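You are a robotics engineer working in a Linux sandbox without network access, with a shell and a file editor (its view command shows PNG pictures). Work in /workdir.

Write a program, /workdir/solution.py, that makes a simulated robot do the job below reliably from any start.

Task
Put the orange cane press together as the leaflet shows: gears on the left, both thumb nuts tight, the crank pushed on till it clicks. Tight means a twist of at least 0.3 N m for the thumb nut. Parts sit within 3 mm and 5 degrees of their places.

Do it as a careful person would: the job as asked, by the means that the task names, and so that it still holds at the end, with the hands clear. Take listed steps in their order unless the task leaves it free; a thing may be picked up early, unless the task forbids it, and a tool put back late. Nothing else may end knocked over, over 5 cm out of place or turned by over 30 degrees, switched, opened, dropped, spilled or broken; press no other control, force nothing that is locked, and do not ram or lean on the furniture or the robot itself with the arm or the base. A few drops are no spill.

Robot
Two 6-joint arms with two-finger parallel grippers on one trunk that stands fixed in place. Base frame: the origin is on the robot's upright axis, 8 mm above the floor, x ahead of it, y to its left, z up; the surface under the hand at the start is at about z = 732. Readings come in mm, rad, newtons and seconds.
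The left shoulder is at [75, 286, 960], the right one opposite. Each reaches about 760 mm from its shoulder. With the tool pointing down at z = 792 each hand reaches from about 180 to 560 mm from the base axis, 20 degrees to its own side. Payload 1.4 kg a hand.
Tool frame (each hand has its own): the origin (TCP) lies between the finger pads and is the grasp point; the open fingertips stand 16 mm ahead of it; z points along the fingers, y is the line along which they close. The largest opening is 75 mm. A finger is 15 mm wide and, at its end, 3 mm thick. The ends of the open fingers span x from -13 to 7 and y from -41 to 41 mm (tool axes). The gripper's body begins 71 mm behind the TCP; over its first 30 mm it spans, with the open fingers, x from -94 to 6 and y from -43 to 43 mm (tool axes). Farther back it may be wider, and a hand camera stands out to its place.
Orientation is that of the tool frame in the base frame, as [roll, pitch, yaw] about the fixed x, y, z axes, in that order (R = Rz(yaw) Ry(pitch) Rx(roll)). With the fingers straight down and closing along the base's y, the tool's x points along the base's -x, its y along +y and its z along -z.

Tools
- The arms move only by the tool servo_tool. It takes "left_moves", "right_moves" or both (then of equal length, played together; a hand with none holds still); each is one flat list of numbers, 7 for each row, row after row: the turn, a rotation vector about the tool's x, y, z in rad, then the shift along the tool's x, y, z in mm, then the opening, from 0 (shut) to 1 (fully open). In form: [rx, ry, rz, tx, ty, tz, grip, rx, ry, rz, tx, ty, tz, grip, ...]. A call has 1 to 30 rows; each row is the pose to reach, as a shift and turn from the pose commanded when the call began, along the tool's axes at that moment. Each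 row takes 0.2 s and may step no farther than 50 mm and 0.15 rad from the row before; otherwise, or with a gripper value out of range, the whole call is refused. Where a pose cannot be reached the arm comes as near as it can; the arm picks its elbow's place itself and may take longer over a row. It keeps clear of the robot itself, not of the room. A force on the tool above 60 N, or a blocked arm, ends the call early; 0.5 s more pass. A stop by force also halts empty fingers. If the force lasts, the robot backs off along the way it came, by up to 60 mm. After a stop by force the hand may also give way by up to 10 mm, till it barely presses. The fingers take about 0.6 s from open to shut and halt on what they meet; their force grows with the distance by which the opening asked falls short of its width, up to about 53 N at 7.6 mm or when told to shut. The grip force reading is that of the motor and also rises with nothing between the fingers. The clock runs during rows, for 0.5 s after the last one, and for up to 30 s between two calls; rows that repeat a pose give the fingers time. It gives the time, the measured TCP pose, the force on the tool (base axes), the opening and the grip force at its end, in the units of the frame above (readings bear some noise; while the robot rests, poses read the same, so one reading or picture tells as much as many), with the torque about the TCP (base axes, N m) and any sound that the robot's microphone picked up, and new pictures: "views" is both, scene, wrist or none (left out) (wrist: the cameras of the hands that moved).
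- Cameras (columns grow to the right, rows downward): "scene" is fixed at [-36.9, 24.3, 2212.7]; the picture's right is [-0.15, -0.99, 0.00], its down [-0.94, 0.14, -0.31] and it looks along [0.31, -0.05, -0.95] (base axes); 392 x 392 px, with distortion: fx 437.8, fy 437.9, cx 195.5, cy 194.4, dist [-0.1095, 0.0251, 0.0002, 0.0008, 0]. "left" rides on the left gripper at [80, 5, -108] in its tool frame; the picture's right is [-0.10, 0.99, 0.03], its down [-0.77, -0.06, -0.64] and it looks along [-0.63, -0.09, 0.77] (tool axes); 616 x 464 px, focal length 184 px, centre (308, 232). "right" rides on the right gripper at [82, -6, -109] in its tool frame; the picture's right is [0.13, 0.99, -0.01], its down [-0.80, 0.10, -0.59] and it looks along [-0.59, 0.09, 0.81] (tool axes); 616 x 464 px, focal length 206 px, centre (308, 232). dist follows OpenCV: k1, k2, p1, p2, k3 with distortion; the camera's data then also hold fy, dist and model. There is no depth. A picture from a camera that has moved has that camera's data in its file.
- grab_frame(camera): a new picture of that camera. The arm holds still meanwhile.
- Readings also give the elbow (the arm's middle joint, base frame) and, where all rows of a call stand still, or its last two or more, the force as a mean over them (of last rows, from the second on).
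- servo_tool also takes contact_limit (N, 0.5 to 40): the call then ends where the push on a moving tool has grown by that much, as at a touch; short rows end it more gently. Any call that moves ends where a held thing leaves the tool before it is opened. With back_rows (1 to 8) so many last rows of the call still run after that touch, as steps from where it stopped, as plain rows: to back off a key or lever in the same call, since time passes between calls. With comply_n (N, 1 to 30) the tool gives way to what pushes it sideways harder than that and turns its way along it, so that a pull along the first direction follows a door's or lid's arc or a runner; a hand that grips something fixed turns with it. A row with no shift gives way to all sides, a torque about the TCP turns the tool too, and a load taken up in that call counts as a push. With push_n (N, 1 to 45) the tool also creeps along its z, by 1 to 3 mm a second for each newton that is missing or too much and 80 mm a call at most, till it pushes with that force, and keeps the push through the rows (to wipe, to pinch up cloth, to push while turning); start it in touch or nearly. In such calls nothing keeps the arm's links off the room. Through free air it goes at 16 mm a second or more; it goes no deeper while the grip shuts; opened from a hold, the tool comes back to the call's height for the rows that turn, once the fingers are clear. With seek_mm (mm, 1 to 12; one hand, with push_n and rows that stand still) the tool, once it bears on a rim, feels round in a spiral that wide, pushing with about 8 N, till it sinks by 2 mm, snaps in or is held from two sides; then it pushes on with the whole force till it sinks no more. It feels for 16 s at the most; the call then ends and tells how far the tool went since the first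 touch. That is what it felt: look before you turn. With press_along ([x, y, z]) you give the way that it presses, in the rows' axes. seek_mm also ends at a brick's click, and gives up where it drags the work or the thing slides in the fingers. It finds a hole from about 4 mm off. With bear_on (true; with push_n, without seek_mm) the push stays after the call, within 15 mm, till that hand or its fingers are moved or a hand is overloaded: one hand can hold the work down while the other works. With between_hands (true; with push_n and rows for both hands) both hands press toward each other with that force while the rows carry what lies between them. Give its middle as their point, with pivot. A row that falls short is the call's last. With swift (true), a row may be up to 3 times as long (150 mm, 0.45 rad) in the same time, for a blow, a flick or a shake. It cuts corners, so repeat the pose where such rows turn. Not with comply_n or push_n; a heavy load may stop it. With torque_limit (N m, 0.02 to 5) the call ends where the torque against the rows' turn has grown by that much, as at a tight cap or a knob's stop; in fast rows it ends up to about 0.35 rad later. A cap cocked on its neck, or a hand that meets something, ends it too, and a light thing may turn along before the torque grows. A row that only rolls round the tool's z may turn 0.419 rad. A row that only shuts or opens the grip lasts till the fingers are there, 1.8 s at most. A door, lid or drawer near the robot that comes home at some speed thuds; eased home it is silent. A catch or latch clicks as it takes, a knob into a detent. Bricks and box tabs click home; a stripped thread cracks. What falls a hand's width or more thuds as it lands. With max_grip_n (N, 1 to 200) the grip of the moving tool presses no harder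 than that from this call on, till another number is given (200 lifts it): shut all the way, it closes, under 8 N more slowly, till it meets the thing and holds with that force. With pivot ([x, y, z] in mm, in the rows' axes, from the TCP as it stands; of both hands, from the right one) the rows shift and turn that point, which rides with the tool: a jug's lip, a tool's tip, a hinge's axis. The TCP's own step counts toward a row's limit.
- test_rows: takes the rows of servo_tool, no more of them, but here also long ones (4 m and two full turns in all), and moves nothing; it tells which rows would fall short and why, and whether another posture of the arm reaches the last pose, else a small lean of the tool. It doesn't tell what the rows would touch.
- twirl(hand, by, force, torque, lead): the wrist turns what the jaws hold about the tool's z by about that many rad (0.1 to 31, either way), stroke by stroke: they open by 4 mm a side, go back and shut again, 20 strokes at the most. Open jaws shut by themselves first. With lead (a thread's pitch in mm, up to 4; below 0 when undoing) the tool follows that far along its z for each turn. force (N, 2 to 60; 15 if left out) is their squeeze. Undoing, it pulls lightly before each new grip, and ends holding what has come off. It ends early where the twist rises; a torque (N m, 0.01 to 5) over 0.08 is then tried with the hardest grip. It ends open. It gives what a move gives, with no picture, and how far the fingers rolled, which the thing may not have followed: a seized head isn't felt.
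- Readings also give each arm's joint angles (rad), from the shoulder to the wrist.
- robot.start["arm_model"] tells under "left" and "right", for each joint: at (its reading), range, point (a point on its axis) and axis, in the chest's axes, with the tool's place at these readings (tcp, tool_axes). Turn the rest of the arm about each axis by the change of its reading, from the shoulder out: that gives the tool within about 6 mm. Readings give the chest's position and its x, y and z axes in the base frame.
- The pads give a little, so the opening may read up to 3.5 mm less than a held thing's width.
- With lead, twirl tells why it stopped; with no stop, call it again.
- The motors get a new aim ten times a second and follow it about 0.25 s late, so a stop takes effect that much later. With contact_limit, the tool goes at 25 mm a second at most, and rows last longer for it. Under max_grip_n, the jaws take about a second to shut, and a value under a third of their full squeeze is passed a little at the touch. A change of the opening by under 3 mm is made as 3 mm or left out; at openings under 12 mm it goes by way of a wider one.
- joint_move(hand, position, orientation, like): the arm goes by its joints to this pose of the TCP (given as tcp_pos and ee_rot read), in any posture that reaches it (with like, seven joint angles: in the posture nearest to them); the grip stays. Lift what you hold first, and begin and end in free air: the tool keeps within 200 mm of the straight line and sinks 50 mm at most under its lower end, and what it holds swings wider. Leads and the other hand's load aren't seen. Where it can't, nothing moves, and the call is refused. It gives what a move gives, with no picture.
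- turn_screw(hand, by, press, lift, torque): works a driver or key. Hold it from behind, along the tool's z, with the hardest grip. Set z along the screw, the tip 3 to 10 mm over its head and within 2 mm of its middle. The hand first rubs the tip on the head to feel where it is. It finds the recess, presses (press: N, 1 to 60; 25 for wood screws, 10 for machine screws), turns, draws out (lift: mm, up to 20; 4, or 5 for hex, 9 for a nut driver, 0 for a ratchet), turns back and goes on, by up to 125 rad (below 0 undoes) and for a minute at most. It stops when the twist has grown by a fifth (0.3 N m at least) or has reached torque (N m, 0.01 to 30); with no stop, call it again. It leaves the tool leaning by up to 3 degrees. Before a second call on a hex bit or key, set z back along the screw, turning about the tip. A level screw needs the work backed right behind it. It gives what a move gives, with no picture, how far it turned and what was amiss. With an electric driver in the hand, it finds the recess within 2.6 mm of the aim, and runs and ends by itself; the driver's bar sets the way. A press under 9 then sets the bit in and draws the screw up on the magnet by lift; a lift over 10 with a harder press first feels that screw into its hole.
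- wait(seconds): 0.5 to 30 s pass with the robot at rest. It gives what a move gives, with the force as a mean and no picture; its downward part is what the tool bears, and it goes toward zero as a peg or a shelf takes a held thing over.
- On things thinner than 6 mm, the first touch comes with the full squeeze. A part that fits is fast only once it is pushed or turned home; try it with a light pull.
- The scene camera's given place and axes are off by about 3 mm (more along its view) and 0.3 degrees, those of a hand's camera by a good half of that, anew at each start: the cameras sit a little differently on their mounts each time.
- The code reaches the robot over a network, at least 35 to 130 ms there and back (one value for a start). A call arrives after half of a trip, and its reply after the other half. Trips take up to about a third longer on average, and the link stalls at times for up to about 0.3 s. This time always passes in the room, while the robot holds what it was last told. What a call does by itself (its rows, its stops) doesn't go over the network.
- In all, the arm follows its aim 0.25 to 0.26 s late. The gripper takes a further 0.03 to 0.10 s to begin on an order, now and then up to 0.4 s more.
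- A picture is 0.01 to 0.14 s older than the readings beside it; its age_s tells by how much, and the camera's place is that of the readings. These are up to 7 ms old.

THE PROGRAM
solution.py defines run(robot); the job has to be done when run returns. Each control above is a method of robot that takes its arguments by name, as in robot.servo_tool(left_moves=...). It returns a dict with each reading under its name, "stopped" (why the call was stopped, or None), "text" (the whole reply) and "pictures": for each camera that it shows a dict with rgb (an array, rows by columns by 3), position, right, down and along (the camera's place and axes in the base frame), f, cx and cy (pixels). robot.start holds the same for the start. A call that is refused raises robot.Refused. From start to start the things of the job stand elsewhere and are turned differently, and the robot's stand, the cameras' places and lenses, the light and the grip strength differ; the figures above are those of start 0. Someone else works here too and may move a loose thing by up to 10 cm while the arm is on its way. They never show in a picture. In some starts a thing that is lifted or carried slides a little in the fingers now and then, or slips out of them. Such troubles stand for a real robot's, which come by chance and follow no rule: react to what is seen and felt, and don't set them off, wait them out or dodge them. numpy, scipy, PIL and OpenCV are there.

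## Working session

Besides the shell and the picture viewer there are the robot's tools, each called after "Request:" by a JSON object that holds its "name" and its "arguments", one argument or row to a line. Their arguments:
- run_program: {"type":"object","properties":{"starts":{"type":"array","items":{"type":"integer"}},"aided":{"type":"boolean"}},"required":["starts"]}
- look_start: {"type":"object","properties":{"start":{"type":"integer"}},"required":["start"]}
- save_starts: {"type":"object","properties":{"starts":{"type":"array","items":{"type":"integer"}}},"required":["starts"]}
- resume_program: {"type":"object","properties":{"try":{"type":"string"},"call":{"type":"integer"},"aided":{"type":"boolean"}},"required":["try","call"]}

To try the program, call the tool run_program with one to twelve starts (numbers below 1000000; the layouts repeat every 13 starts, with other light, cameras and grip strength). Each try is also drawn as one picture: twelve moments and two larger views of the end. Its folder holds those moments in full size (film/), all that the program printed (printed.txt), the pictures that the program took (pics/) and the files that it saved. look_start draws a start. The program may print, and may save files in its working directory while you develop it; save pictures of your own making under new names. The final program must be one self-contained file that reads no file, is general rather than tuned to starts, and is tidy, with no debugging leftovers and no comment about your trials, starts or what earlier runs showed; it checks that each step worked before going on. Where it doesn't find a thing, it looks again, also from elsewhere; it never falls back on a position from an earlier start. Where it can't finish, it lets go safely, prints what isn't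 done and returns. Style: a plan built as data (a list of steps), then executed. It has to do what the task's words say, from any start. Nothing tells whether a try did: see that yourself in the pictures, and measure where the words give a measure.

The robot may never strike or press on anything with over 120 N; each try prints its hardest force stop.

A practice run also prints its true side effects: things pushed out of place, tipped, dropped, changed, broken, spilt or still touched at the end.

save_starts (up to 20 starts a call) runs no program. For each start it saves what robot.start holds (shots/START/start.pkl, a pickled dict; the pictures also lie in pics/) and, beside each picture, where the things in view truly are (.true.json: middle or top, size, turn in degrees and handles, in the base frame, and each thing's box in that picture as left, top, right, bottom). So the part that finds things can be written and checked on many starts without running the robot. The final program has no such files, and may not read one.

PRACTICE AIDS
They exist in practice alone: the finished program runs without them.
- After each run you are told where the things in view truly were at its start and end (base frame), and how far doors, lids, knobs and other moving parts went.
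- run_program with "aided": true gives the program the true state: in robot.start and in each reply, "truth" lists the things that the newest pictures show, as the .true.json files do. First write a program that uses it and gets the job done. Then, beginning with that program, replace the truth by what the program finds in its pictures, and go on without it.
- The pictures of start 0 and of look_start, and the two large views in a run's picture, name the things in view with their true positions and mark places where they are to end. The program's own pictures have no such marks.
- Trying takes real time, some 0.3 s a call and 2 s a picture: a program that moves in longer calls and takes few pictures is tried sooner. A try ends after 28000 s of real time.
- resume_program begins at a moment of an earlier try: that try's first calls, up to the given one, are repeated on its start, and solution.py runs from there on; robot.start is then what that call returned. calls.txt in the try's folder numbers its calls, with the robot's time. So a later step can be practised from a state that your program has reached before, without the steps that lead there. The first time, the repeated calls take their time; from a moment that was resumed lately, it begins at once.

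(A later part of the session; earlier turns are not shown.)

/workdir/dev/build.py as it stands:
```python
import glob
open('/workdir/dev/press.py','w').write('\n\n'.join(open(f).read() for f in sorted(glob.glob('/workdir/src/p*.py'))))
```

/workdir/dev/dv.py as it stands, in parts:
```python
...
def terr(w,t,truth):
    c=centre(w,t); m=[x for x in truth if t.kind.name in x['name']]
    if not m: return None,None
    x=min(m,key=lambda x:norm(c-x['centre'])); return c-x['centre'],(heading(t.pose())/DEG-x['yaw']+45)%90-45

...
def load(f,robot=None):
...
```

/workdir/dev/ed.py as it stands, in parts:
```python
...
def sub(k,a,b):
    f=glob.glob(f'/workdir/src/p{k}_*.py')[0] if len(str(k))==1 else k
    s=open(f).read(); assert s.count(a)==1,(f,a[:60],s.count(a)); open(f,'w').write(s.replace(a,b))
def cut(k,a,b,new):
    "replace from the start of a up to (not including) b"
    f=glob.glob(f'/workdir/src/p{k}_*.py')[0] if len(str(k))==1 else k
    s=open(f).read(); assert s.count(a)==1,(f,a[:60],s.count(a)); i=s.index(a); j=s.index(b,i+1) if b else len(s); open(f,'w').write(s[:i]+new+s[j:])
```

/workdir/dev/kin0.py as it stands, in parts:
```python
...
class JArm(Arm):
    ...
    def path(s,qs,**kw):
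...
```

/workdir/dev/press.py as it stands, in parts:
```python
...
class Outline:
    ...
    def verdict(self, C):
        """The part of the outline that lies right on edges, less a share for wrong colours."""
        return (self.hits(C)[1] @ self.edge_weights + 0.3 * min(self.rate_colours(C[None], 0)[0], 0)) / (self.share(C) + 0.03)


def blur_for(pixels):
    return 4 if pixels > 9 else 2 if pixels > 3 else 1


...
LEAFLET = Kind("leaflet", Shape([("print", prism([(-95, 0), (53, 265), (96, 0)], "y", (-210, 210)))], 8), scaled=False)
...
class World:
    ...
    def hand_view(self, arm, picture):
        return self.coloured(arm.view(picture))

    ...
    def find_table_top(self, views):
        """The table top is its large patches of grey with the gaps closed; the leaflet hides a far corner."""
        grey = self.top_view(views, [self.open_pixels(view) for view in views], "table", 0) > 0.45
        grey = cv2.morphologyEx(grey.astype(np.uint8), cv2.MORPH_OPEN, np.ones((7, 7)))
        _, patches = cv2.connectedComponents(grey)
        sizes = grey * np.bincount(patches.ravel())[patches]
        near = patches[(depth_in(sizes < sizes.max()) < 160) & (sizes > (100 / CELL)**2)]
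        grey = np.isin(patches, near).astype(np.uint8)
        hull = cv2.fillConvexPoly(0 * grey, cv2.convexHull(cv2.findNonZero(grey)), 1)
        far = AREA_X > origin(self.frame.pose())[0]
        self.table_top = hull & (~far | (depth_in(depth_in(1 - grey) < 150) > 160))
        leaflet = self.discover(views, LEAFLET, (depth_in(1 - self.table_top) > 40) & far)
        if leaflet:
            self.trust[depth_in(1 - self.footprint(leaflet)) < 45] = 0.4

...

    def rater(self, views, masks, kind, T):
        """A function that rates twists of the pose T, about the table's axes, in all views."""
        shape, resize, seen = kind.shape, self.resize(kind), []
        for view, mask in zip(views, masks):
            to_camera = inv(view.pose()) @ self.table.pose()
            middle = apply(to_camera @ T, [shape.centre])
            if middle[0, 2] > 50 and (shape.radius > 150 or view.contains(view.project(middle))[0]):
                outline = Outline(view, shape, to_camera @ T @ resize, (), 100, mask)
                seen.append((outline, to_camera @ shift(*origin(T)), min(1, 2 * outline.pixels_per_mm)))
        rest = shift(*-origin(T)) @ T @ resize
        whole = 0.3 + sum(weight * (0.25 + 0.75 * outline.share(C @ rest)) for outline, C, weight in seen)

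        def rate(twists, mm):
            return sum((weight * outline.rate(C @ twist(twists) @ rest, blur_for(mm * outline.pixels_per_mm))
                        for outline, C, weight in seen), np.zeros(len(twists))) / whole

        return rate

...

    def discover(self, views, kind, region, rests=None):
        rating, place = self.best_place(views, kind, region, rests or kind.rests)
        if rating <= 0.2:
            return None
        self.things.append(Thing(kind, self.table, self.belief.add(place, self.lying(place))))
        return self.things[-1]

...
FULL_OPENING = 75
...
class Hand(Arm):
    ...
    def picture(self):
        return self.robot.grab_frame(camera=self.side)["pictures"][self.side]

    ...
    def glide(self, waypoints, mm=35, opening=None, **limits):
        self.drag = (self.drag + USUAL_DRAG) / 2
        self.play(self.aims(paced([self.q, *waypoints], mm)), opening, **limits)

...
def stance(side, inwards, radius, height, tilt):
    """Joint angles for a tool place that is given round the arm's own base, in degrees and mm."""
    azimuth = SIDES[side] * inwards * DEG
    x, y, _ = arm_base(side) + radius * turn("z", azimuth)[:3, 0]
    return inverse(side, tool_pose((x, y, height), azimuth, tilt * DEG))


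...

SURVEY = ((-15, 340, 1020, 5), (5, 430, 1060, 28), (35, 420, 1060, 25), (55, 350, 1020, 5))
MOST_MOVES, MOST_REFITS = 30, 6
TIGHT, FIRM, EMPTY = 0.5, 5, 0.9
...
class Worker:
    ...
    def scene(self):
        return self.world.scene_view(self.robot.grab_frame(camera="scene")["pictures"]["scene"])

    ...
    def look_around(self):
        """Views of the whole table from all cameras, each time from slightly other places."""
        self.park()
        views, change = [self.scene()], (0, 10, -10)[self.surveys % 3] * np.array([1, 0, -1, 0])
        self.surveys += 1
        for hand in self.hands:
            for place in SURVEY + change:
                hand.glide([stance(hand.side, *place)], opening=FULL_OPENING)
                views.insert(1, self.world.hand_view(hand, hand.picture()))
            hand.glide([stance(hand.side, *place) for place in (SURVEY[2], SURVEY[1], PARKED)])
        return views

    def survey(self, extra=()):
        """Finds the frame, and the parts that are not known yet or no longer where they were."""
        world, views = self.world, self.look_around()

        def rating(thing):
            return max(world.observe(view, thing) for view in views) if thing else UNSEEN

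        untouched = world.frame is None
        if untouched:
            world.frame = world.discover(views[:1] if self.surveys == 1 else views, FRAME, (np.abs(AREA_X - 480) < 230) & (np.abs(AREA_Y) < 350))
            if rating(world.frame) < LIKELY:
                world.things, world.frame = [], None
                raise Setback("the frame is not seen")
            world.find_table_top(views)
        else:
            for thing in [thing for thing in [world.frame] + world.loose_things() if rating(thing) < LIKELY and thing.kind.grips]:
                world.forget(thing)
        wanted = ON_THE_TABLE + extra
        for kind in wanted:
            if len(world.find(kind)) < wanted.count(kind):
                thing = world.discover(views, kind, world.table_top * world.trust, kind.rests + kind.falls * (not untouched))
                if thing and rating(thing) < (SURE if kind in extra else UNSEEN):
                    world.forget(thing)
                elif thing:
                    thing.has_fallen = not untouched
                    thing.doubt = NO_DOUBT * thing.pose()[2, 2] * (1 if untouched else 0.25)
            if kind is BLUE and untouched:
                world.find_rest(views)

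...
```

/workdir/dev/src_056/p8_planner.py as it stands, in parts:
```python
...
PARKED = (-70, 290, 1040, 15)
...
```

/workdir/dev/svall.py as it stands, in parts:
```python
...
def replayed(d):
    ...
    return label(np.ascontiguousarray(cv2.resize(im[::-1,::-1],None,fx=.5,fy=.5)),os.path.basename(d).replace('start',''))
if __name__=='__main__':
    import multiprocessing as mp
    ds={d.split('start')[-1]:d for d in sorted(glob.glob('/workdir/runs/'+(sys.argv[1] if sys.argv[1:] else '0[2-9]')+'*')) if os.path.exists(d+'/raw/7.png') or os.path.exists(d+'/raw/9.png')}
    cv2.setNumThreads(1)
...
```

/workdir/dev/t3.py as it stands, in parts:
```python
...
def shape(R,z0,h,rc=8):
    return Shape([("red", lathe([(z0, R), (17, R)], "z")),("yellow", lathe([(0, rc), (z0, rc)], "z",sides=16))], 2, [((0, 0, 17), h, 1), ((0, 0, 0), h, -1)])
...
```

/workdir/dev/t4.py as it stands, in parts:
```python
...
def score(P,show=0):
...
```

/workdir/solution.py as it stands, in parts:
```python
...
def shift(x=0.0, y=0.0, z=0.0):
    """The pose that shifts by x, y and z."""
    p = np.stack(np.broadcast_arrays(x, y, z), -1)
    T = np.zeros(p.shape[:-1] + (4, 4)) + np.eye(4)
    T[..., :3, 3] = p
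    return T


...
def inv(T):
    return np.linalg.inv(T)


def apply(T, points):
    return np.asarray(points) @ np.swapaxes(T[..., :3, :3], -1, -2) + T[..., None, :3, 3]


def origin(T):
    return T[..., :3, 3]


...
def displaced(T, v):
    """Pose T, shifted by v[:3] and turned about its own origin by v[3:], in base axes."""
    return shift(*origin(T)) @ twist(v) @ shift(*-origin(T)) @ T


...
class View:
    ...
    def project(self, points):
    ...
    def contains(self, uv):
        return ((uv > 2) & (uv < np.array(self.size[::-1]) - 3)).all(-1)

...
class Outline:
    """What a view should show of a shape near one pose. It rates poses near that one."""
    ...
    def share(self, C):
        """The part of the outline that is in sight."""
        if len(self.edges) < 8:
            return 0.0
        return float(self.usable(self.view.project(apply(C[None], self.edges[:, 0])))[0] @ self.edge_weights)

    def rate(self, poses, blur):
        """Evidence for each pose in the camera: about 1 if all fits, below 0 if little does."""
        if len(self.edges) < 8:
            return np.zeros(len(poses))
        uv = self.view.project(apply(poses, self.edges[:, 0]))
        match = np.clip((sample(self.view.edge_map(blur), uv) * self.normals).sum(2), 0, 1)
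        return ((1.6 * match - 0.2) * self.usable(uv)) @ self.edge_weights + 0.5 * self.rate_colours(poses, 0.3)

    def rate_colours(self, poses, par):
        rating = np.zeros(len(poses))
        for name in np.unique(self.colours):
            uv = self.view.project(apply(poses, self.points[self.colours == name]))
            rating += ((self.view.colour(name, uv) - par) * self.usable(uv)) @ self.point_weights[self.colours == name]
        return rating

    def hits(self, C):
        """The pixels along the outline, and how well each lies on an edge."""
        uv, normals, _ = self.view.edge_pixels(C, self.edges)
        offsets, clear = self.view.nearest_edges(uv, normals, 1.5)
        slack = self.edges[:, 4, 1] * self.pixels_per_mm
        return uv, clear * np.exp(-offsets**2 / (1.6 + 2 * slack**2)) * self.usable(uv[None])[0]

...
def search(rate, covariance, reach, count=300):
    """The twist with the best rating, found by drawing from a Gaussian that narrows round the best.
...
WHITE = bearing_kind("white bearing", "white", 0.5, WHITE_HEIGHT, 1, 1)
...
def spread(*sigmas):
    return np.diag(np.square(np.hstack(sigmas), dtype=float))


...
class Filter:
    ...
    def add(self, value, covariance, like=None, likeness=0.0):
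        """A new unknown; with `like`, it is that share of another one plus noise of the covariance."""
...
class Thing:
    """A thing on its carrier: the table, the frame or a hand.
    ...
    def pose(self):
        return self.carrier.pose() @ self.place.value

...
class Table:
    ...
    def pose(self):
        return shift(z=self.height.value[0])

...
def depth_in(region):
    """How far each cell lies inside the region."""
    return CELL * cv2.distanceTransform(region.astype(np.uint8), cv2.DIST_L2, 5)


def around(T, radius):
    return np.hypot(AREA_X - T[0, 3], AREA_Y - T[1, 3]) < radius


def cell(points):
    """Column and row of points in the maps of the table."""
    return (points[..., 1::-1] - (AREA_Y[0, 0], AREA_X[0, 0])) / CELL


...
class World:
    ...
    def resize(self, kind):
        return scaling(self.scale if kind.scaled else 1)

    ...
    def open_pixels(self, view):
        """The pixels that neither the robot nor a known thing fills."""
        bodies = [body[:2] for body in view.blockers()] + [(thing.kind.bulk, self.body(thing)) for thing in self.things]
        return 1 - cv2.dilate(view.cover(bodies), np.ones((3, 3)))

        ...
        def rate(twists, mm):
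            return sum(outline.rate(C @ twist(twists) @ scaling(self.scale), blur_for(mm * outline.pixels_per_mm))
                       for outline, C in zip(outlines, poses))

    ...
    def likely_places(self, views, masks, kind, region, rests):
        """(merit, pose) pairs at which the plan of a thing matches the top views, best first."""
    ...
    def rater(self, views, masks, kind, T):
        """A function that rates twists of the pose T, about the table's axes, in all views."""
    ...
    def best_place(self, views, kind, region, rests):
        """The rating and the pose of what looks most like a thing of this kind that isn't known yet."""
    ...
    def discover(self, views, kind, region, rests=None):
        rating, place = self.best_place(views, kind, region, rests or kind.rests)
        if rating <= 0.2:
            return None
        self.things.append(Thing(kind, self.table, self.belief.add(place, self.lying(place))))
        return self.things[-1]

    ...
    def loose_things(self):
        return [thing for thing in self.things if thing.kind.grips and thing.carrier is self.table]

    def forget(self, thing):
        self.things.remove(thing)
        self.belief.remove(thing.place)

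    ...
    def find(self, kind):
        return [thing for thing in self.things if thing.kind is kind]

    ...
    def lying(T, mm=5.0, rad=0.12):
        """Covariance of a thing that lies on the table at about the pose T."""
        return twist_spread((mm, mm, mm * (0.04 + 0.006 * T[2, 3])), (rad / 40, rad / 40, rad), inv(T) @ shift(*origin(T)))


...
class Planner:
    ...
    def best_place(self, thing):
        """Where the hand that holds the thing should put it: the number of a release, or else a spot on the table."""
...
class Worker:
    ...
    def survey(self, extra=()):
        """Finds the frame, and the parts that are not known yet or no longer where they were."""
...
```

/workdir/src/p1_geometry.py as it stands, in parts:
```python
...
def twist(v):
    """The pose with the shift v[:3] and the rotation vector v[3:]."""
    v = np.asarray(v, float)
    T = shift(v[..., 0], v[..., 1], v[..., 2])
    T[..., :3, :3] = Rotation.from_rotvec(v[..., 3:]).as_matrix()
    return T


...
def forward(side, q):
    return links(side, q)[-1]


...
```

```bash
cd /workdir/runs/056_start302/pics; python3 - <<'E'
import json,glob,re
fs=sorted(glob.glob('*.json'),key=lambda f:int(f.split('_')[0]))
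idx=[i for i,f in enumerate(fs) if 'scene' in f][1:]
for n,i in enumerate(idx):
    if n%3==2 or n>27: print(n,[(f.split('.')[0],[round(x) for x in json.load(open(f))['position']]) for f in fs[i+1:i+9] if 'scene' not in f][::1])
E
sed -n 935,965p ../calls.txt | tr '\n' ';'
```

```text
2 [('423_left', [285, 411, 1128]), ('425_left', [368, 332, 1121]), ('427_left', [335, 178, 1131]), ('429_left', [250, 116, 1124]), ('432_right', [284, -418, 1128]), ('434_right', [370, -340, 1126]), ('436_right', [345, -180, 1135]), ('438_right', [256, -122, 1126])]
5 [('484_left', [287, 412, 1128]), ('486_left', [370, 331, 1125]), ('488_left', [338, 177, 1126]), ('490_left', [245, 122, 1133]), ('493_right', [285, -418, 1128]), ('495_right', [372, -339, 1126]), ('497_right', [345, -182, 1134]), ('499_right', [255, -123, 1126])]
8 [('545_left', [284, 411, 1128]), ('547_left', [367, 329, 1125]), ('549_left', [336, 177, 1128]), ('551_left', [245, 119, 1127]), ('554_right', [285, -418, 1128]), ('556_right', [373, -341, 1127]), ('558_right', [342, -181, 1132]), ('560_right', [257, -120, 1123])]
11 [('609_left', [284, 411, 1129]), ('611_left', [368, 331, 1124]), ('613_left', [336, 178, 1133]), ('615_left', [250, 118, 1125]), ('618_right', [285, -419, 1128]), ('620_right', [371, -338, 1128]), ('622_right', [344, -183, 1134]), ('624_right', [258, -123, 1126])]
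14 [('670_left', [285, 410, 1128]), ('672_left', [371, 331, 1122]), ('674_left', [337, 176, 1132]), ('676_left', [244, 119, 1132]), ('679_right', [284, -419, 1129]), ('681_right', [370, -340, 1126]), ('683_right', [343, -181, 1133]), ('685_right', [255, -121, 1126])]
17 [('734_left', [283, 408, 1129]), ('736_left', [367, 331, 1127]), ('738_left', [336, 176, 1132]), ('740_left', [248, 116, 1125]), ('743_right', [285, -418, 1129]), ('745_right', [369, -338, 1129]), ('747_right', [342, -182, 1134]), ('749_right', [255, -121, 1125])]
20 [('798_left', [284, 411, 1129]), ('800_left', [368, 332, 1127]), ('802_left', [334, 173, 1132]), ('804_left', [250, 121, 1125]), ('807_right', [285, -417, 1129]), ('809_right', [372, -340, 1128]), ('811_right', [343, -182, 1132]), ('813_right', [256, -123, 1126])]
23 [('859_left', [284, 410, 1129]), ('861_left', [368, 330, 1126]), ('863_left', [339, 175, 1134]), ('865_left', [247, 118, 1128]), ('868_right', [283, -418, 1129]), ('870_right', [371, -338, 1128]), ('872_right', [342, -181, 1136]), ('874_right', [255, -122, 1126])]
26 [('923_left', [282, 409, 1129]), ('925_left', [367, 332, 1125]), ('927_left', [333, 176, 1132]), ('929_left', [249, 119, 1126]), ('932_right', [285, -418, 1128]), ('934_right', [371, -339, 1127]), ('936_right', [342, -182, 1136]), ('938_right', [256, -122, 1126])]
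28 [('963_left', [308, 327, 1109]), ('965_left', [359, 224, 1107]), ('967_left', [279, 89, 1111]), ('969_left', [176, 64, 1109]), ('973_right', [311, -334, 1111]), ('975_right', [367, -232, 1109]), ('977_right', [285, -90, 1113]), ('979_right', [184, -65, 1110])]
29 [('987_left', [285, 410, 1129]), ('989_left', [368, 329, 1125]), ('991_left', [337, 176, 1134]), ('993_left', [245, 120, 1131]), ('996_right', [284, -419, 1128]), ('998_right', [372, -338, 1129]), ('1000_right', [344, -179, 1135])]
30 [('1006_left', [301, 369, 1118]), ('1008_left', [370, 277, 1115])]
935 2058.9 s servo_tool;936 2068.7 s servo_tool;937 2068.7 s grab_frame;938 2075.1 s servo_tool;939 2075.1 s grab_frame;940 2078.6 s servo_tool;941 2078.7 s grab_frame;942 2080.8 s servo_tool;943 2080.8 s grab_frame;944 2083.2 s servo_tool;945 2083.3 s grab_frame;946 2085.2 s servo_tool;947 2085.3 s grab_frame;948 2091.9 s servo_tool;949 2095.1 s servo_tool;950 2095.1 s grab_frame;951 2097.3 s servo_tool;952 2097.4 s grab_frame;953 2099.7 s servo_tool;954 2099.8 s grab_frame;955 2101.5 s servo_tool;956 2102.3 s joint_move;957 2103.1 s joint_move;958 2103.2 s grab_frame;959 2106.8 s servo_tool;960 2106.9 s grab_frame;961 2109.0 s servo_tool;962 2109.2 s grab_frame;963 2111.3 s servo_tool;964 2112.2 s joint_move;
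```

```bash
cd /workdir; printf "def run(robot):\n    print(robot.start['text'])\n" > solution.py
```

```text
(no output)
```

Request:
{"name": "resume_program", "arguments": {
  "try": "056_start302",
  "call": 955,
  "aided": true
}}

```text
start 302: the program ran to its end; ended at 2102 s after 0 calls; force stops 0; side effects: none; picture: runs/058_start302/film.png
truly, at the start (base frame, mm): juice pan middle [394.0, -353.0, 749.0], turned -89.0 degrees; brass bearing middle [683.0, 176.0, 748.0], turned 147.0 degrees; brass bearing middle [315.0, 195.0, 748.0], turned -114.0 degrees; white bearing middle [499.0, 360.0, 760.0], turned 79.0 degrees; white bearing middle [393.0, 287.0, 760.0], turned -175.0 degrees; black bearing middle [621.0, 315.0, 754.0], turned -108.0 degrees; black bearing middle [400.0, 215.0, 754.0], turned -39.0 degrees; green gear roller middle [542.0, -333.0, 770.0], turned -68.0 degrees; blue gear roller middle [596.0, -289.0, 770.0], turned -52.0 degrees; top plate middle [524.0, 78.0, 752.0], turned -25.0 degrees; thumb nut middle [342.0, -91.0, 745.0], turned 83.0 degrees; thumb nut middle [384.0, -185.0, 745.0], turned 97.0 degrees; press crank middle [331.0, 56.0, 749.0], turned 37.0 degrees; roller rest middle [569.0, -311.0, 745.0], turned -39.0 degrees; press leaflet middle [840.0, -264.0, 870.0], turned -89.0 degrees
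truly, at the end (base frame, mm): juice pan middle [468.0, -94.0, 760.0], turned -87.0 degrees; brass bearing middle [469.0, -151.0, 793.0], turned 93.0 degrees; brass bearing middle [463.0, -37.0, 793.0], turned -87.0 degrees; white bearing middle [463.0, -37.0, 826.0], turned 93.0 degrees; white bearing middle [393.0, 287.0, 760.0], turned -175.0 degrees; black bearing middle [621.0, 315.0, 754.0], turned -108.0 degrees; black bearing middle [400.0, 215.0, 754.0], turned -39.0 degrees; green gear roller middle [465.0, -88.0, 803.0], turned -177.0 degrees; blue gear roller middle [595.0, -289.0, 770.0], turned -13.0 degrees; top plate middle [524.0, 78.0, 752.0], turned -25.0 degrees; thumb nut middle [342.0, -91.0, 745.0], turned 83.0 degrees; thumb nut middle [384.0, -185.0, 745.0], turned 97.0 degrees; press crank middle [331.0, 56.0, 749.0], turned 37.0 degrees
clock: 2101.5
left_tcp_pos: [157.2, 571.3, 1039.6]
left_ee_rot: [3.136, 0.259, -1.913]
left_wrist_force: [2.1, 1.7, 1.7]
left_moment: [0.04, 0.02, 0.02]
left_gripper_width: 75.0
left_finger_force: 0.1
left_joint angles: [-1.223, 0.016, 0.0, 1.557, 1.311, 1.578, 0.005]
left_elbow: [68.1, 323.0, 1223.8]
right_tcp_pos: [320.7, -56.3, 1030.4]
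right_ee_rot: [3.138, 0.115, -2.384]
right_wrist_force: [1.9, 2.3, 0.5]
right_moment: [0.0, -0.01, -0.01]
right_gripper_width: 75.0
right_finger_force: 0.0
right_joint angles: [0.75, 0.44, 0.0, 1.068, 1.518, 1.567, -0.005]
right_elbow: [156.9, -209.9, 1199.1]
right hand out of reach, approached as far as the arm can: row 5 (row 5: joint 4 at its end (1 is at the shoulder); short by 10.0 mm and 0.035 rad)
right joints allow a turn about the tool's z of: [2.094, -2.094]
chest position: [0.0, -0.1, 960.3]
chest axes: [[1.0, 0.0, 0.0], [0.0, 1.0, 0.0], [0.0, 0.0, 1.0]]
```

```bash
cd /workdir; cp dev/solution_056.py solution.py; grep -n "JOINT_LOW\b.*=\|JOINT_HIGH\b.*=" src/*.py; grep -n "PLAIN =" src/*.py; python3 - <<'E'
import cv2,numpy as np
for f in ['010_scene','012_left','031_right','029_right','605_left','983_left']:
    im=cv2.imread(f'/workdir/runs/056_start302/pics/{f}.png')[...,::-1]; b=cv2.GaussianBlur(im,(0,0),1.5).reshape(-1,3)
    print(f,np.percentile(b,[90,97,99,99.9],axis=0).round().tolist())
E
python3 - <<'E'
import pickle,glob
s=pickle.load(open(glob.glob('/workdir/shots/*/start.pkl')[0],'rb')); print([j['range'] for j in s['arm_model']['right']['joints']] if 'joints' in s['arm_model']['right'] else s['arm_model']['right'])
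E
cd dev; cat > w3.py <<'E'
"features of true and false white bearings"
from svall import *
import svall
def feats(W,views,masks,merit,T):
    slack=3+.04*WHITE.shape.radius
    T=displaced(T,search(W.rater(views,masks,WHITE,T),spread(slack,slack,0,0,0,.1),WHITE.shape.radius,60))
    per=[]
    for k,(v,m) in enumerate(zip(views,masks)):
        C=inv(v.pose())@W.table.pose()@T@W.resize(WHITE); mid=apply(C,[WHITE.shape.centre])
        if mid[0,2]>50 and v.contains(v.project(mid))[0]:
            o=Outline(v,WHITE.shape,C,(),100,m)
            if len(o.edges)>=8:
                u,w_=v.project(mid)[0].astype(int); r=int(45*o.pixels_per_mm)+2
                lum=np.percentile(v.rgb[max(0,w_-r):w_+r,max(0,u-r):u+r].mean(2),75)
                per.append((k,o.pixels_per_mm,o.share(C),o.rate(C[None],1)[0],o.rate_colours(C[None],.3)[0],o.hits(C)[1]@o.edge_weights,lum))
    return dict(merit=merit,rate=W.rater(views,masks,WHITE,T)(np.zeros((1,6)),0)[0],xy=origin(T)[:2],per=np.array(per),edge=depth_in(W.table_top)[tuple(cell(origin(T))[::-1].round().astype(int).clip(0,(229,349)))],up=T[2,2])
def one(d):
    try: x=replayed(d)
    except Exception: return
    if not x: return
    w,truth=x; W=w.world
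    try: w.survey()
    except Setback: w.survey()
    tw={tuple(np.round(t['centre'][:2])) for t in truth if 'white' in t['name']}
    if len(tw)!=2: return
    off=np.median([terr(W,t,truth)[0][:2] for t in W.loose_things() if terr(W,t,truth)[0] is not None],0)
    for t in W.find(WHITE): W.forget(t)
    views=w.views; out=[]
    for p in tw:
        masks=[W.open_pixels(v) for v in views]; reg=around(shift(*(np.array(p)+off)),30)
        fs=[feats(W,views,masks,m,T) for m,T in W.likely_places(views,masks,WHITE,reg*W.table_top*W.trust,WHITE.rests)[:6]]
        out.append((1,fs)); W.discover(views,WHITE,reg) or W.things.append(Thing(WHITE,W.table,W.belief.add(W.best_place(views,WHITE,reg,WHITE.rests)[1],W.lying(np.eye(4)))))
    masks=[W.open_pixels(v) for v in views]
    out.append((0,[feats(W,views,masks,m,T) for m,T in W.likely_places(views,masks,WHITE,W.table_top*W.trust,WHITE.rests+WHITE.falls)]))
    return os.path.basename(d),out
if __name__=='__main__':
    import multiprocessing as mp
    ds={d.split('start')[-1]:d for d in sorted(glob.glob('/workdir/runs/0[2-9]*')) if os.path.exists(d+'/raw/7.png') or os.path.exists(d+'/raw/9.png') or os.path.exists(d+'/raw/8.png')}
    print(len(ds))
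    with mp.Pool(2,maxtasksperchild=1) as p: R=[i for i in p.map(one,list(ds.values()),1) if i]
    pickle.dump(R,open('w3.pkl','wb')); print(len(R))
E
timeout 570 python3 w3.py
```

```text
src/p1_geometry.py:114:JOINT_LOW = np.array([-2.58, -1.535, 0.035, -1.535, 0.035, -2.059])
src/p1_geometry.py:115:JOINT_HIGH = np.array([3.01, 2.059, 3.054, 1.535, 3.106, 2.059])
src/p2_shapes.py:114:PLAIN = ("steel", "fluted")
010_scene [[221.0, 218.0, 202.0], [238.0, 235.0, 231.0], [240.0, 237.0, 234.0], [242.0, 239.0, 236.0]]
012_left [[214.0, 226.0, 229.0], [226.0, 229.0, 233.0], [227.0, 231.0, 235.0], [228.0, 232.0, 236.0]]
031_right [[180.0, 182.0, 190.0], [213.0, 223.0, 231.0], [218.0, 227.0, 234.0], [220.0, 228.0, 235.0]]
029_right [[228.0, 231.0, 243.0], [235.0, 245.0, 252.0], [236.0, 246.0, 253.0], [238.0, 247.0, 254.0]]
605_left [[224.0, 230.0, 234.0], [229.0, 233.0, 237.0], [230.0, 234.0, 238.0], [231.0, 235.0, 239.0]]
983_left [[203.0, 218.0, 221.0], [215.0, 221.0, 225.0], [217.0, 222.0, 226.0], [219.0, 223.0, 227.0]]
{'at': [-0.00454, 0.4667, 0.0, 1.63607, 1.03865, 1.58266, -0.01187], 'range': [[-2.58309, 3.01942], [-1.53589, 2.05949], [0.0, 0.0], [0.03491, 3.05433], [-1.53589, 1.53589], [0.03491, 3.10669], [-2.05949, 2.05949]], 'point': [[60.0, -300.0, -40.9], [80.0, -300.1, 0.0], [80.0, -300.1, 0.0], [198.8, -300.6, 235.8], [440.4, -301.7, 163.2], [479.9, -301.9, 89.2], [440.4, -302.2, 53.9]], 'axis': [[0.0, 0.0, 1.0], [0.0046, 1.0, 0.0], [0.0, 0.0, 0.0], [0.0046, 1.0, 0.0], [0.0046, 1.0, 0.0], [-1.0, 0.0046, -0.0002], [0.0002, -0.0118, -0.9999]], 'slides': [False, False, False, False, False, False, False], 'tcp': [396.4, -304.0, -77.1], 'tool_axes': [[-1.0, -0.0073, -0.0001], [-0.0073, 0.9999, -0.0118], [0.0002, -0.0118, -0.9999]]}
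55
```

```bash
cd /workdir/dev; cat > w4.py <<'E'
from dv import *
R=pickle.load(open('w3.pkl','rb'))
def show(name,score,n=7):
    tr=[];ph=[];mg=[]
    for d,out in R:
        t=[max([score(f) for f in fs] or [-9]) for k,fs in out if k]; p=max([score(f) for f in out[-1][1]] or [-9])
        tr+= [(round(x,2),d[9:]) for x in t]; ph.append((round(p,2),d[9:])); mg.append((round(min(t)-p,2),d[9:]))
    f=lambda l:' '.join(f'{a}@{b}' for a,b in l[:n])
    print(name,'\n  true',f(sorted(tr)),'med',np.median([a for a,_ in tr]),'\n  phantom',f(sorted(ph)[::-1]),'med',np.median([a for a,_ in ph]),'\n  margin',f(sorted(mg)))
def avg(f,col,p=1,c=2):
    P=f['per']
    if not len(P): return 0
    w=np.minimum(1,c*P[:,1])**p
    return (w*P[:,col]).sum()/(0.3+(w*(.25+.75*P[:,2])).sum())
if __name__=='__main__':
    show('now',lambda f:f['merit']/2+f['rate'])
    show('merit',lambda f:f['merit'])
    show('m+r',lambda f:f['merit']+f['rate'])
    show('hits',lambda f:f['merit']/2+avg(f,5))
    show('hits+col',lambda f:f['merit']/2+avg(f,5)+.2*avg(f,4))
    show('near',lambda f:f['merit']/2+avg(f,3,2,1.5))
    show('now edge',lambda f:f['merit']/2+f['rate']-.2*(f['edge']<25))
    show('m+r edge',lambda f:f['merit']+f['rate']-.2*(f['edge']<25))
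    print(sorted(round(fs[0]['edge']) for d,out in R for k,fs in out if k and fs)[:12])
    print([(d[9:],f['xy'].round().tolist(),round(f['edge']),round(f['up'])) for d,out in R for f in [max(out[-1][1],key=lambda f:f['merit']/2+f['rate'])] if f['merit']/2+f['rate']>.15])
E
python3 w4.py; python3 -c "
from dv import *
for c in (0,10,-10): print([stance('right',*p)[3].round(3) for p in SURVEY+c*np.array([1,0,-1,0])])"
```

```text
[np.float64(1.475), np.float64(1.2), np.float64(1.275), np.float64(1.494)]
[np.float64(1.43), np.float64(1.151), np.float64(1.225), np.float64(1.449)]
[np.float64(1.52), np.float64(1.252), np.float64(1.329), np.float64(1.541)]Traceback (most recent call last):
  File "/workdir/dev/w4.py", line 2, in <module>
    R=pickle.load(open('w3.pkl','rb'))
_pickle.UnpicklingError: A load persistent id instruction was encountered, but no persistent_load function was specified.
```

```bash
cd /workdir/dev; pkill -f w3.py; rm w3.pkl; (OPENBLAS_NUM_THREADS=1 nohup python3 w3.py > w3.out 2>&1 &); sleep 5; top -bn1 | head -14 | tail -8; sleep 560; cat w3.out
```

```text
  PID USER      PR  NI    VIRT    RES    SHR S  %CPU  %MEM     TIME+ COMMAND
17362 agent     20   0  712052 381172  29432 R  99.2   9.3   0:04.85 python3.13
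17363 agent     20   0  711396 380052  29432 R  94.3   9.3   0:04.85 python3.13
    1 root      10 -10   68312  15420  10052 S   0.0   0.4   6:54.72 process_a+
    2 root      20   0       0      0      0 S   0.0   0.0   0:00.03 kthreadd
    3 root      20   0       0      0      0 S   0.0   0.0   0:00.00 pool_work+
    4 root       0 -20       0      0      0 I   0.0   0.0   0:00.00 kworker/R+
    5 root       0 -20       0      0      0 I   0.0   0.0   0:00.00 kworker/R+
55
```

```bash
cd /workdir/dev; for i in $(seq 110); do [ -f w3.pkl ] && break; sleep 5; done; sleep 2; cat w3.out; python3 w4.py
```

```text
55
54
now 
  true 0.11@302 0.24@133 0.38@135 0.39@161 0.39@250 0.43@149 0.44@220 med 0.755 
  phantom 0.52@152 0.5@223 0.5@132 0.49@145 0.48@159 0.47@257 0.46@210 med 0.235 
  margin -0.04@250 0.01@302 0.04@161 0.09@152 0.11@132 0.11@159 0.12@133
merit 
  true 0.37@302 0.4@302 0.41@149 0.41@161 0.42@250 0.43@133 0.43@141 med 0.54 
  phantom 0.46@222 0.46@209 0.45@150 0.44@253 0.44@147 0.43@223 0.43@173 med 0.375 
  margin -0.0@141 0.03@253 0.05@252 0.06@132 0.06@209 0.06@214 0.07@150
m+r 
  true 0.29@302 0.45@133 0.6@161 0.62@250 0.64@135 0.64@149 0.64@302 med 1.02 
  phantom 0.7@132 0.69@223 0.69@145 0.68@152 0.66@210 0.65@158 0.64@167 med 0.44 
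  margin 0.04@250 0.06@302 0.08@161 0.15@132 0.19@133 0.2@152 0.23@159
hits 
  true 0.41@149 0.43@302 0.49@161 0.53@136 0.53@137 0.54@133 0.55@250 med 0.725 
  phantom 0.43@173 0.43@150 0.41@158 0.41@137 0.41@132 0.4@223 0.39@159 med 0.32 
  margin 0.12@137 0.14@150 0.15@149 0.18@161 0.19@168 0.2@250 0.21@132
hits+col 
  true 0.38@302 0.48@149 0.51@133 0.51@161 0.55@250 0.56@135 0.62@137 med 0.83 
  phantom 0.51@223 0.51@159 0.51@158 0.51@132 0.5@210 0.48@168 0.48@145 med 0.34 
  margin 0.09@250 0.11@161 0.17@302 0.18@168 0.2@137 0.21@132 0.21@150
near 
  true 0.19@302 0.33@133 0.39@135 0.42@149 0.46@250 0.47@161 0.47@220 med 0.765 
  phantom 0.47@152 0.46@223 0.46@145 0.46@132 0.44@159 0.42@257 0.42@210 med 0.235 
  margin 0.06@250 0.08@302 0.12@152 0.14@161 0.16@168 0.21@133 0.22@132
now edge 
  true 0.11@302 0.24@133 0.38@135 0.39@161 0.39@250 0.43@149 0.44@220 med 0.755 
  phantom 0.48@223 0.48@145 0.47@132 0.43@158 0.42@210 0.42@167 0.32@252 med 0.18 
  margin 0.09@302 0.14@132 0.16@250 0.22@167 0.24@161 0.25@135 0.25@141
m+r edge 
  true 0.29@302 0.45@133 0.6@161 0.62@250 0.64@135 0.64@149 0.64@302 med 1.02 
  phantom 0.68@223 0.68@145 0.67@132 0.64@167 0.64@158 0.62@210 0.5@252 med 0.36 
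  margin 0.14@302 0.19@132 0.24@250 0.25@141 0.25@167 0.28@161 0.33@232
[55, 56, 56, 58, 59, 60, 60, 60, 61, 62, 63, 68]
[('131', [994.0, 78.0], 0, 0), ('132', [1053.0, 100.0], 16, 0), ('136', [535.0, 708.0], 0, 0), ('142', [972.0, 54.0], 0, 0), ('134', [168.0, 445.0], 4, 1), ('141', [467.0, -114.0], 206, 1), ('137', [167.0, -316.0], 0, 1), ('138', [504.0, -205.0], 144, 1), ('144', [740.0, 569.0], 0, 0), ('145', [1058.0, 101.0], 0, 0), ('150', [170.0, -301.0], 8, 0), ('151', [714.0, -692.0], 0, 1), ('152', [1019.0, 147.0], 0, 0), ('153', [941.0, 440.0], 23, 0), ('156', [509.0, -402.0], 136, 0), ('159', [993.0, 71.0], 0, 0), ('161', [976.0, 212.0], 4, 0), ('167', [818.0, 708.0], 52, 0), ('168', [971.0, 19.0], 0, 0), ('173', [170.0, 356.0], 12, 1), ('158', [1045.0, 39.0], 0, 0), ('202', [162.0, -336.0], 0, 1), ('203', [921.0, 174.0], 16, 0), ('205', [938.0, 448.0], 20, 0), ('209', [481.0, -233.0], 224, 1), ('210', [1037.0, 1.0], 0, 0), ('213', [814.0, 658.0], 0, 1), ('214', [170.0, 378.0], 30, 1), ('217', [787.0, 625.0], 0, 1), ('218', [590.0, -343.0], 82, 0), ('219', [819.0, 706.0], 44, 0), ('220', [946.0, 87.0], 4, 0), ('222', [426.0, -60.0], 184, 0), ('223', [1054.0, 40.0], 20, 0), ('230', [990.0, 215.0], 8, 0), ('232', [804.0, 707.0], 36, 0), ('233', [965.0, 308.0], 12, 0), ('240', [165.0, 133.0], 0, 1), ('244', [729.0, 575.0], 0, 0), ('250', [758.0, 597.0], 4, 0), ('252', [721.0, -717.0], 136, 0), ('253', [159.0, 352.0], 8, 0), ('254', [408.0, 103.0], 220, 0), ('255', [890.0, -694.0], 0, 0), ('256', [981.0, 285.0], 16, 0), ('257', [983.0, 365.0], 0, 0)]
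```

```bash
cd /workdir/dev; cat > w5.py <<'E'
from w4 import *
m=lambda f:f['merit']*(0.6 if f['edge']<25 else 1)
def verd(f,p=1,c=2):
    P=f['per']
    if not len(P): return 0
    w=np.minimum(1,c*P[:,1])**p
    return (w*(P[:,5]+.3*np.minimum(P[:,4]+.3*P[:,2],0))).sum()/(0.3+(w*(.25+.75*P[:,2])).sum())
show('now+edge',lambda f:m(f)/2+f['rate'],5)
show('hits+edge',lambda f:m(f)/2+avg(f,5),5)
show('verdict+edge',lambda f:m(f)/2+verd(f),5)
show('mix',lambda f:m(f)/2+avg(f,5)*.75+f['rate']*.25,5)
show('mix2',lambda f:m(f)/2+avg(f,5)*.5+f['rate']*.5,5)
show('mix3',lambda f:m(f)+avg(f,5)+f['rate']*.5,5)
show('mixnear',lambda f:m(f)/2+avg(f,5,2,1.5)*.5+avg(f,3,2,1.5)*.5,5)
E
python3 w5.py
```

```text
now+edge 
  true 0.11@302 0.24@133 0.38@135 0.39@161 0.39@250 med 0.755 
  phantom 0.48@223 0.48@145 0.47@132 0.46@152 0.43@158 med 0.22 
  margin 0.02@250 0.06@302 0.1@161 0.14@132 0.15@152
hits+edge 
  true 0.41@149 0.43@302 0.49@161 0.53@136 0.53@137 med 0.725 
  phantom 0.41@132 0.39@223 0.39@147 0.39@134 0.38@173 med 0.29 
  margin 0.19@137 0.21@132 0.21@149 0.23@150 0.23@254
verdict+edge 
  true 0.39@302 0.41@149 0.48@161 0.51@133 0.53@136 med 0.725 
  phantom 0.41@132 0.39@223 0.38@158 0.38@145 0.38@134 med 0.28 
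  margin 0.19@137 0.21@132 0.21@302 0.23@150 0.23@161
mix 
  true 0.35@302 0.41@149 0.46@133 0.46@161 0.5@250 med 0.74 
  phantom 0.42@132 0.41@223 0.4@145 0.39@158 0.35@159 med 0.26 
  margin 0.19@250 0.2@132 0.21@302 0.22@161 0.23@137
mix2 
  true 0.27@302 0.39@133 0.42@149 0.44@161 0.46@250 med 0.72 
  phantom 0.44@223 0.44@132 0.43@145 0.41@158 0.37@159 med 0.245 
  margin 0.14@250 0.17@302 0.18@132 0.18@161 0.24@168
mix3 
  true 0.57@302 0.73@149 0.77@133 0.79@161 0.85@250 med 1.23 
  phantom 0.74@132 0.73@223 0.71@145 0.7@158 0.61@210 med 0.47 
  margin 0.3@132 0.32@302 0.33@250 0.37@161 0.43@149
mixnear 
  true 0.32@302 0.41@149 0.44@133 0.48@135 0.48@161 med 0.74 
  phantom 0.4@223 0.4@132 0.39@145 0.38@158 0.34@210 med 0.235 
  margin 0.21@250 0.23@302 0.24@168 0.25@161 0.26@132
```

```bash
cd /workdir/dev; cat >> w5.py <<'E'
print()
show('max',lambda f:m(f)/2+max(f['rate'],verd(f)),5)
show('max-.1',lambda f:m(f)/2+max(f['rate'],verd(f)-.1),5)
show('max1.6',lambda f:m(f)/2+max(f['rate'],1.6*verd(f)-.2),5)
show('max2',lambda f:m(f)/2+max(f['rate'],2*verd(f)-.3),5)
E
python3 w5.py | tail -16; cat ed.py
```

```text
max 
  true 0.39@302 0.43@149 0.48@161 0.51@133 0.55@250 med 0.76 
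  phantom 0.48@223 0.48@145 0.47@132 0.46@152 0.43@158 med 0.3 
  margin 0.15@132 0.18@250 0.19@161 0.2@152 0.21@302
max-.1 
  true 0.29@302 0.39@161 0.41@133 0.43@149 0.45@250 med 0.755 
  phantom 0.48@223 0.48@145 0.47@132 0.46@152 0.43@158 med 0.23 
  margin 0.08@250 0.1@161 0.14@132 0.15@152 0.18@159
max1.6 
  true 0.31@302 0.43@149 0.44@161 0.48@133 0.54@250 med 0.81 
  phantom 0.48@223 0.48@145 0.47@132 0.46@152 0.43@158 med 0.225 
  margin 0.15@161 0.18@250 0.19@132 0.23@168 0.25@152
max2 
  true 0.29@302 0.43@149 0.45@161 0.5@133 0.57@250 med 0.895 
  phantom 0.48@223 0.48@145 0.47@132 0.46@152 0.43@158 med 0.22 
  margin 0.16@161 0.21@250 0.23@168 0.24@132 0.25@302
import glob
def sub(k,a,b):
    f=glob.glob(f'/workdir/src/p{k}_*.py')[0] if len(str(k))==1 else k
    s=open(f).read(); assert s.count(a)==1,(f,a[:60],s.count(a)); open(f,'w').write(s.replace(a,b))
def cut(k,a,b,new):
    "replace from the start of a up to (not including) b"
    f=glob.glob(f'/workdir/src/p{k}_*.py')[0] if len(str(k))==1 else k
    s=open(f).read(); assert s.count(a)==1,(f,a[:60],s.count(a)); i=s.index(a); j=s.index(b,i+1) if b else len(s); open(f,'w').write(s[:i]+new+s[j:])
```

```bash
cd /workdir/dev; python3 - <<'E'
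from ed import *
cut(6,'    def rater(self, views, masks, kind, T):','    def discover(self','''    def sightings(self, views, masks, kind, T):
        """(outline, pose in the camera, weight) for each view that should show a thing at the pose T on the table."""
        shape, seen = kind.shape, []
        for view, mask in zip(views, masks):
            C = inv(view.pose()) @ self.table.pose() @ T @ self.resize(kind)
            middle = apply(C, [shape.centre])
            if middle[0, 2] > 50 and (shape.radius > 150 or view.contains(view.project(middle))[0]):
                outline = Outline(view, shape, C, (), 100, mask)
                seen.append((outline, C, min(1, 2 * outline.pixels_per_mm)))
        whole = 0.3 + sum(weight * (0.25 + 0.75 * outline.share(C)) for outline, C, weight in seen)
        return [(outline, C, weight / whole) for outline, C, weight in seen]

    def rater(self, views, masks, kind, T):
        """A function that rates twists of the pose T, about the table's axes, in all views."""
        seen, rest = self.sightings(views, masks, kind, T), shift(*-origin(T)) @ T @ self.resize(kind)

        def rate(twists, mm):
            return sum((weight * outline.rate(C @ inv(rest) @ twist(twists) @ rest, blur_for(mm * outline.pixels_per_mm))
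                        for outline, C, weight in seen), np.zeros(len(twists)))

        return rate

    def best_place(self, views, kind, region, rests):
        """The rating and the pose of what looks most like a thing of this kind that isn't known yet.

        Faint edges count as well if they fit closely, as a white thing in glare shows no others.
        """
        masks = [self.open_pixels(view) for view in views]
        slack = 3 + 0.04 * kind.shape.radius
        best, place = -1, None
        for merit, T in self.likely_places(views, masks, kind, region, rests):
            T = displaced(T, search(self.rater(views, masks, kind, T), spread(slack, slack, 0, 0, 0, 0.1), kind.shape.radius, 60))
            seen = [(outline, C, weight) for outline, C, weight in self.sightings(views, masks, kind, T) if outline.share(C)]
            bold = sum(weight * outline.rate(C[None], 1)[0] for outline, C, weight in seen)
            faint = sum(weight * outline.share(C) * outline.verdict(C) for outline, C, weight in seen)
            rating = merit / 2 + max(bold, 1.6 * faint - 0.2)
            if rating > best:
                best, place = rating, T
        return best, place

''')
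sub(6,'''        leaflet = self.discover(views, LEAFLET,''','''        self.trust[depth_in(self.table_top) < 25] = 0.6
        leaflet = self.discover(views, LEAFLET,''')
sub(9,'''SURVEY = ((-15, 340, 1020, 5), (5, 430, 1060, 28), (35, 420, 1060, 25), (55, 350, 1020, 5))
''','''SURVEY = np.array([(-15, 340, 1020, 5), (5, 430, 1060, 28), (35, 420, 1060, 25), (55, 350, 1020, 5)])
SURVEY_CHANGES = ((0, 0, 0, 0), (10, 0, -10, 0), (-10, 0, -10, 0), (15, -70, -20, 0))
''')
cut(9,'        views, change = [self.scene()]','    def survey(','''        views, change = [self.scene()], SURVEY_CHANGES[self.surveys % len(SURVEY_CHANGES)]
        self.surveys += 1
        for hand in self.hands:
            self.out.append(hand)
            for place in SURVEY + change:
                hand.glide([stance(hand.side, *place)], opening=FULL_OPENING)
                views.insert(1, self.world.hand_view(hand, hand.picture()))
            hand.glide([stance(hand.side, *place) for place in (SURVEY[2], SURVEY[1], PARKED)])
            self.out.pop()
        return views

''')
E
grep -n -A6 "^def inv\|^inv" ../src/p1_geometry.py; grep -n -A8 "def arm_base\|^SHELF" ../src/*.py | head -40; python3 build.py; python3 -c "
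from dv import *
for c in SURVEY_CHANGES: print([(stance('right',*p)[2:4].round(2).tolist(),origin(forward('right',stance('right',*p))).round().tolist()) for p in SURVEY+c])"; sed -n 28,110p ../src/p8_planner.py
```

```text
71:def inv(T):
72-    return np.linalg.inv(T)
73-
74-
75-def apply(T, points):
76-    return np.asarray(points) @ np.swapaxes(T[..., :3, :3], -1, -2) + T[..., None, :3, 3]
77-
--
141:def inverse(side, T):
142-    """Joint angles for the tool pose T; out of reach, the elbow's angle lies below its range."""
143-    s = SIDES[side]
144-    w = origin(T) - HAND_OFFSET * T[..., :3, 0] - HAND * T[..., :3, 2] - arm_base(side)
145-    swing = np.arctan2(w[..., 1], w[..., 0])
146-    R = turn("z", -swing) @ T
147-    yaw = np.arcsin(np.clip(R[..., 1, 2], -1, 1))
../src/p1_geometry.py:122:def arm_base(side):
../src/p1_geometry.py-123-    return np.array([60.0, -300.0 * SIDES[side], 960.0])
../src/p1_geometry.py-124-
../src/p1_geometry.py-125-
../src/p1_geometry.py-126-def links(side, q):
../src/p1_geometry.py-127-    """Frames of shoulder, elbow, both wrist joints and tool at the joint angles q."""
../src/p1_geometry.py-128-    s = SIDES[side]
../src/p1_geometry.py-129-    q = np.moveaxis(q, -1, 0)
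../src/p1_geometry.py-130-    shoulder = shift(*arm_base(side)) @ turn("z", s * q[0]) @ shift(20) @ turn("y", q[1])
--
../src/p2_shapes.py:208:SHELF = dark_shape(50, box((-140, 168), 450, (804, 868)), lathe([(862, 45), (2000, 45)], "z", (-60, 0), 8))
[([1.2, 1.47], [388.0, -388.0, 1020.0]), ([1.07, 1.2], [488.0, -263.0, 1060.0]), ([1.02, 1.28], [404.0, -59.0, 1060.0]), ([1.14, 1.49], [261.0, -13.0, 1020.0])]
[([1.26, 1.43], [399.0, -330.0, 1010.0]), ([1.13, 1.15], [475.0, -189.0, 1050.0]), ([1.09, 1.23], [357.0, -3.0, 1050.0]), ([1.19, 1.45], [208.0, 17.0, 1010.0])]
[([1.26, 1.43], [368.0, -444.0, 1010.0]), ([1.13, 1.15], [488.0, -337.0, 1050.0]), ([1.09, 1.23], [441.0, -123.0, 1050.0]), ([1.19, 1.45], [307.0, -53.0, 1010.0])]
[([1.65, 1.32], [330.0, -300.0, 1000.0]), ([1.54, 1.04], [398.0, -177.0, 1040.0]), ([1.52, 1.11], [285.0, -32.0, 1040.0]), ([1.61, 1.33], [156.0, -37.0, 1000.0])]

def cheapest(costs, toll, patience=40, best=np.inf):
    """About the least sum of cost and toll below `best`, and its index. Tolls are never negative and dear to work out."""
    choice = None
    for flat in np.argsort(costs, axis=None)[:patience]:
        index = np.unravel_index(flat, costs.shape)
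        if costs[index] >= best - 0.3:
            break
        total = costs[index] + toll(*index)
        if total < best:
            best, choice = total, index
    return best, choice


def way_out(tool, length=60):
    """The way by which a tool leaves a thing on the table: half upwards, half backwards."""
    return length * unit(Z - tool[..., :3, 2])


class Room:
    """What an arm has to keep clear of while the other one is parked, or at the postures `beside` it."""

    def __init__(self, world, hand, ignored=None, beside=None):
        self.hand, self.floor, self.tolls = hand, origin(world.table.pose())[2], {}
        self.load = [(thing.kind.bulk, inv(hand.pose()) @ world.body(thing)) for thing in world.things if thing.carrier is hand]
        self.obstacles = [(SHELF, shift(8, 0, 8))] + [(thing.kind.bulk, world.body(thing)) for thing in world.things
                                                      if thing.carrier is not hand and thing is not ignored]
        self.obstacles += [body for q in beside or [stance(hand.partner.side, *PARKED)] for body in hand.partner.bodies(q, FULL_OPENING)]
        corners = [apply(T, shape.corners) for shape, T in self.obstacles]
        self.low, self.high = np.array([c.min(0) for c in corners]), np.array([c.max(0) for c in corners])

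    def clearance(self, bodies):
        """The least gap between these bodies and any obstacle, and their height over the table."""
        least, lowest = FAR, np.inf
        for shape, T in bodies:
            corners = apply(T, shape.corners)
            lowest = min(lowest, corners[:, 2].min())
            for i in np.flatnonzero(((corners.max(0) > self.low - FAR) & (corners.min(0) < self.high + FAR)).all(1)):
                if least > 0:
                    least = min(least, gap(shape, T, *self.obstacles[i]))
        return least, lowest - self.floor

    def arm_clearance(self, q, opening, load=()):
        """The same for the arm at a posture. The robot keeps off its shelf as if the fingers were fully open."""
        tool = self.hand.pose(q)
        least, height = self.clearance(self.hand.bodies(q, opening) + [(shape, tool @ T) for shape, T in load])
        return min(least, gap(gripper_shape(FULL_OPENING), forward(self.hand.side, q), SHELF, np.eye(4))), height

    def strain(self, tools, ways):
        """The cost of standing at these tool poses and at the ends of their ways; infinite out of reach."""
        hand, ways = self.hand, np.broadcast_to(ways, origin(tools).shape)
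        cost = np.full(tools.shape[:-2], np.inf)
        heights = tools[..., 2, :] @ np.c_[hand.bracket.value[:, 3], HEEL] - self.floor
        able = (tools[..., 2, 2] < -0.3) & (heights > (22, 3)).all(-1) & (norm(origin(tools) - arm_base(hand.side)) < 770)
        if able.any():
            spare = np.minimum(*(leeway(hand.joints(T, 1)) for T in (tools[able], raised(tools[able], ways[able]))))
            cost[able] = np.where(spare > 0.035, 0.06 / spare, np.inf) + 14 * (1 + tools[able][:, 2, 2])**2
            for T in hand.tried:
                cost[able] += 3 * np.exp(-np.square((tools[able] - T) / (0.6, 0.6, 0.6, 50)).sum((1, 2)))
        return cost

    def crowding(self, tool, way, opening):
        """The cost of how close the arm comes to things on a straight way; infinite if it touches."""
        key = np.r_[tool[:3, :3].ravel() * 50, origin(tool), way, opening].round().astype(int).tobytes()
        if key not in self.tolls:
            least = FAR
            for q in self.hand.joints(raised(tool, way * np.linspace(0, 1, 1 + math.ceil(norm(way) / 25))[:, None])):
                if least > 1:
                    clear, height = self.arm_clearance(q, opening)
                    least = min(least, clear, 4 * height)
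            self.tolls[key] = 8 / min(least, 12) - 8 / 12 if least > 1 else np.inf
        return self.tolls[key]

    def freedom(self, q, opening):
        clear, height = self.arm_clearance(q, opening, self.load)
        return min(clear, height / 3)

    def escapes(self, q):
        """Postures above or behind q, for a route to pass."""
        T = forward(self.hand.side, q)
        near = [q] + [inverse(self.hand.side, raised(T, way)) for way in (50 * Z, 110 * Z, -60 * T[:3, 2], -130 * T[:3, 2])]
        found = np.array([p - (0, lift, 0, 0, 0, 0) for p in near for lift in (0, 0.12, 0.3, 0.55)])[1:]
        return found[leeway(found) > 0.02]
```

```bash
cd /workdir/dev; python3 - <<'E'
from ed import *
sub(9,'(15, -70, -20, 0))','(5, -70, -20, 0))')
E
python3 build.py; sed -i "s#or os.path.exists(d+'/raw/9.png')}#or os.path.exists(d+'/raw/9.png') or os.path.exists(d+'/raw/8.png')}#" svall.py; (OPENBLAS_NUM_THREADS=1 nohup python3 svall.py > sv.out 2>&1; echo done >> sv.out) & sleep 570; wc -l sv.out
```

```text
44 sv.out
```

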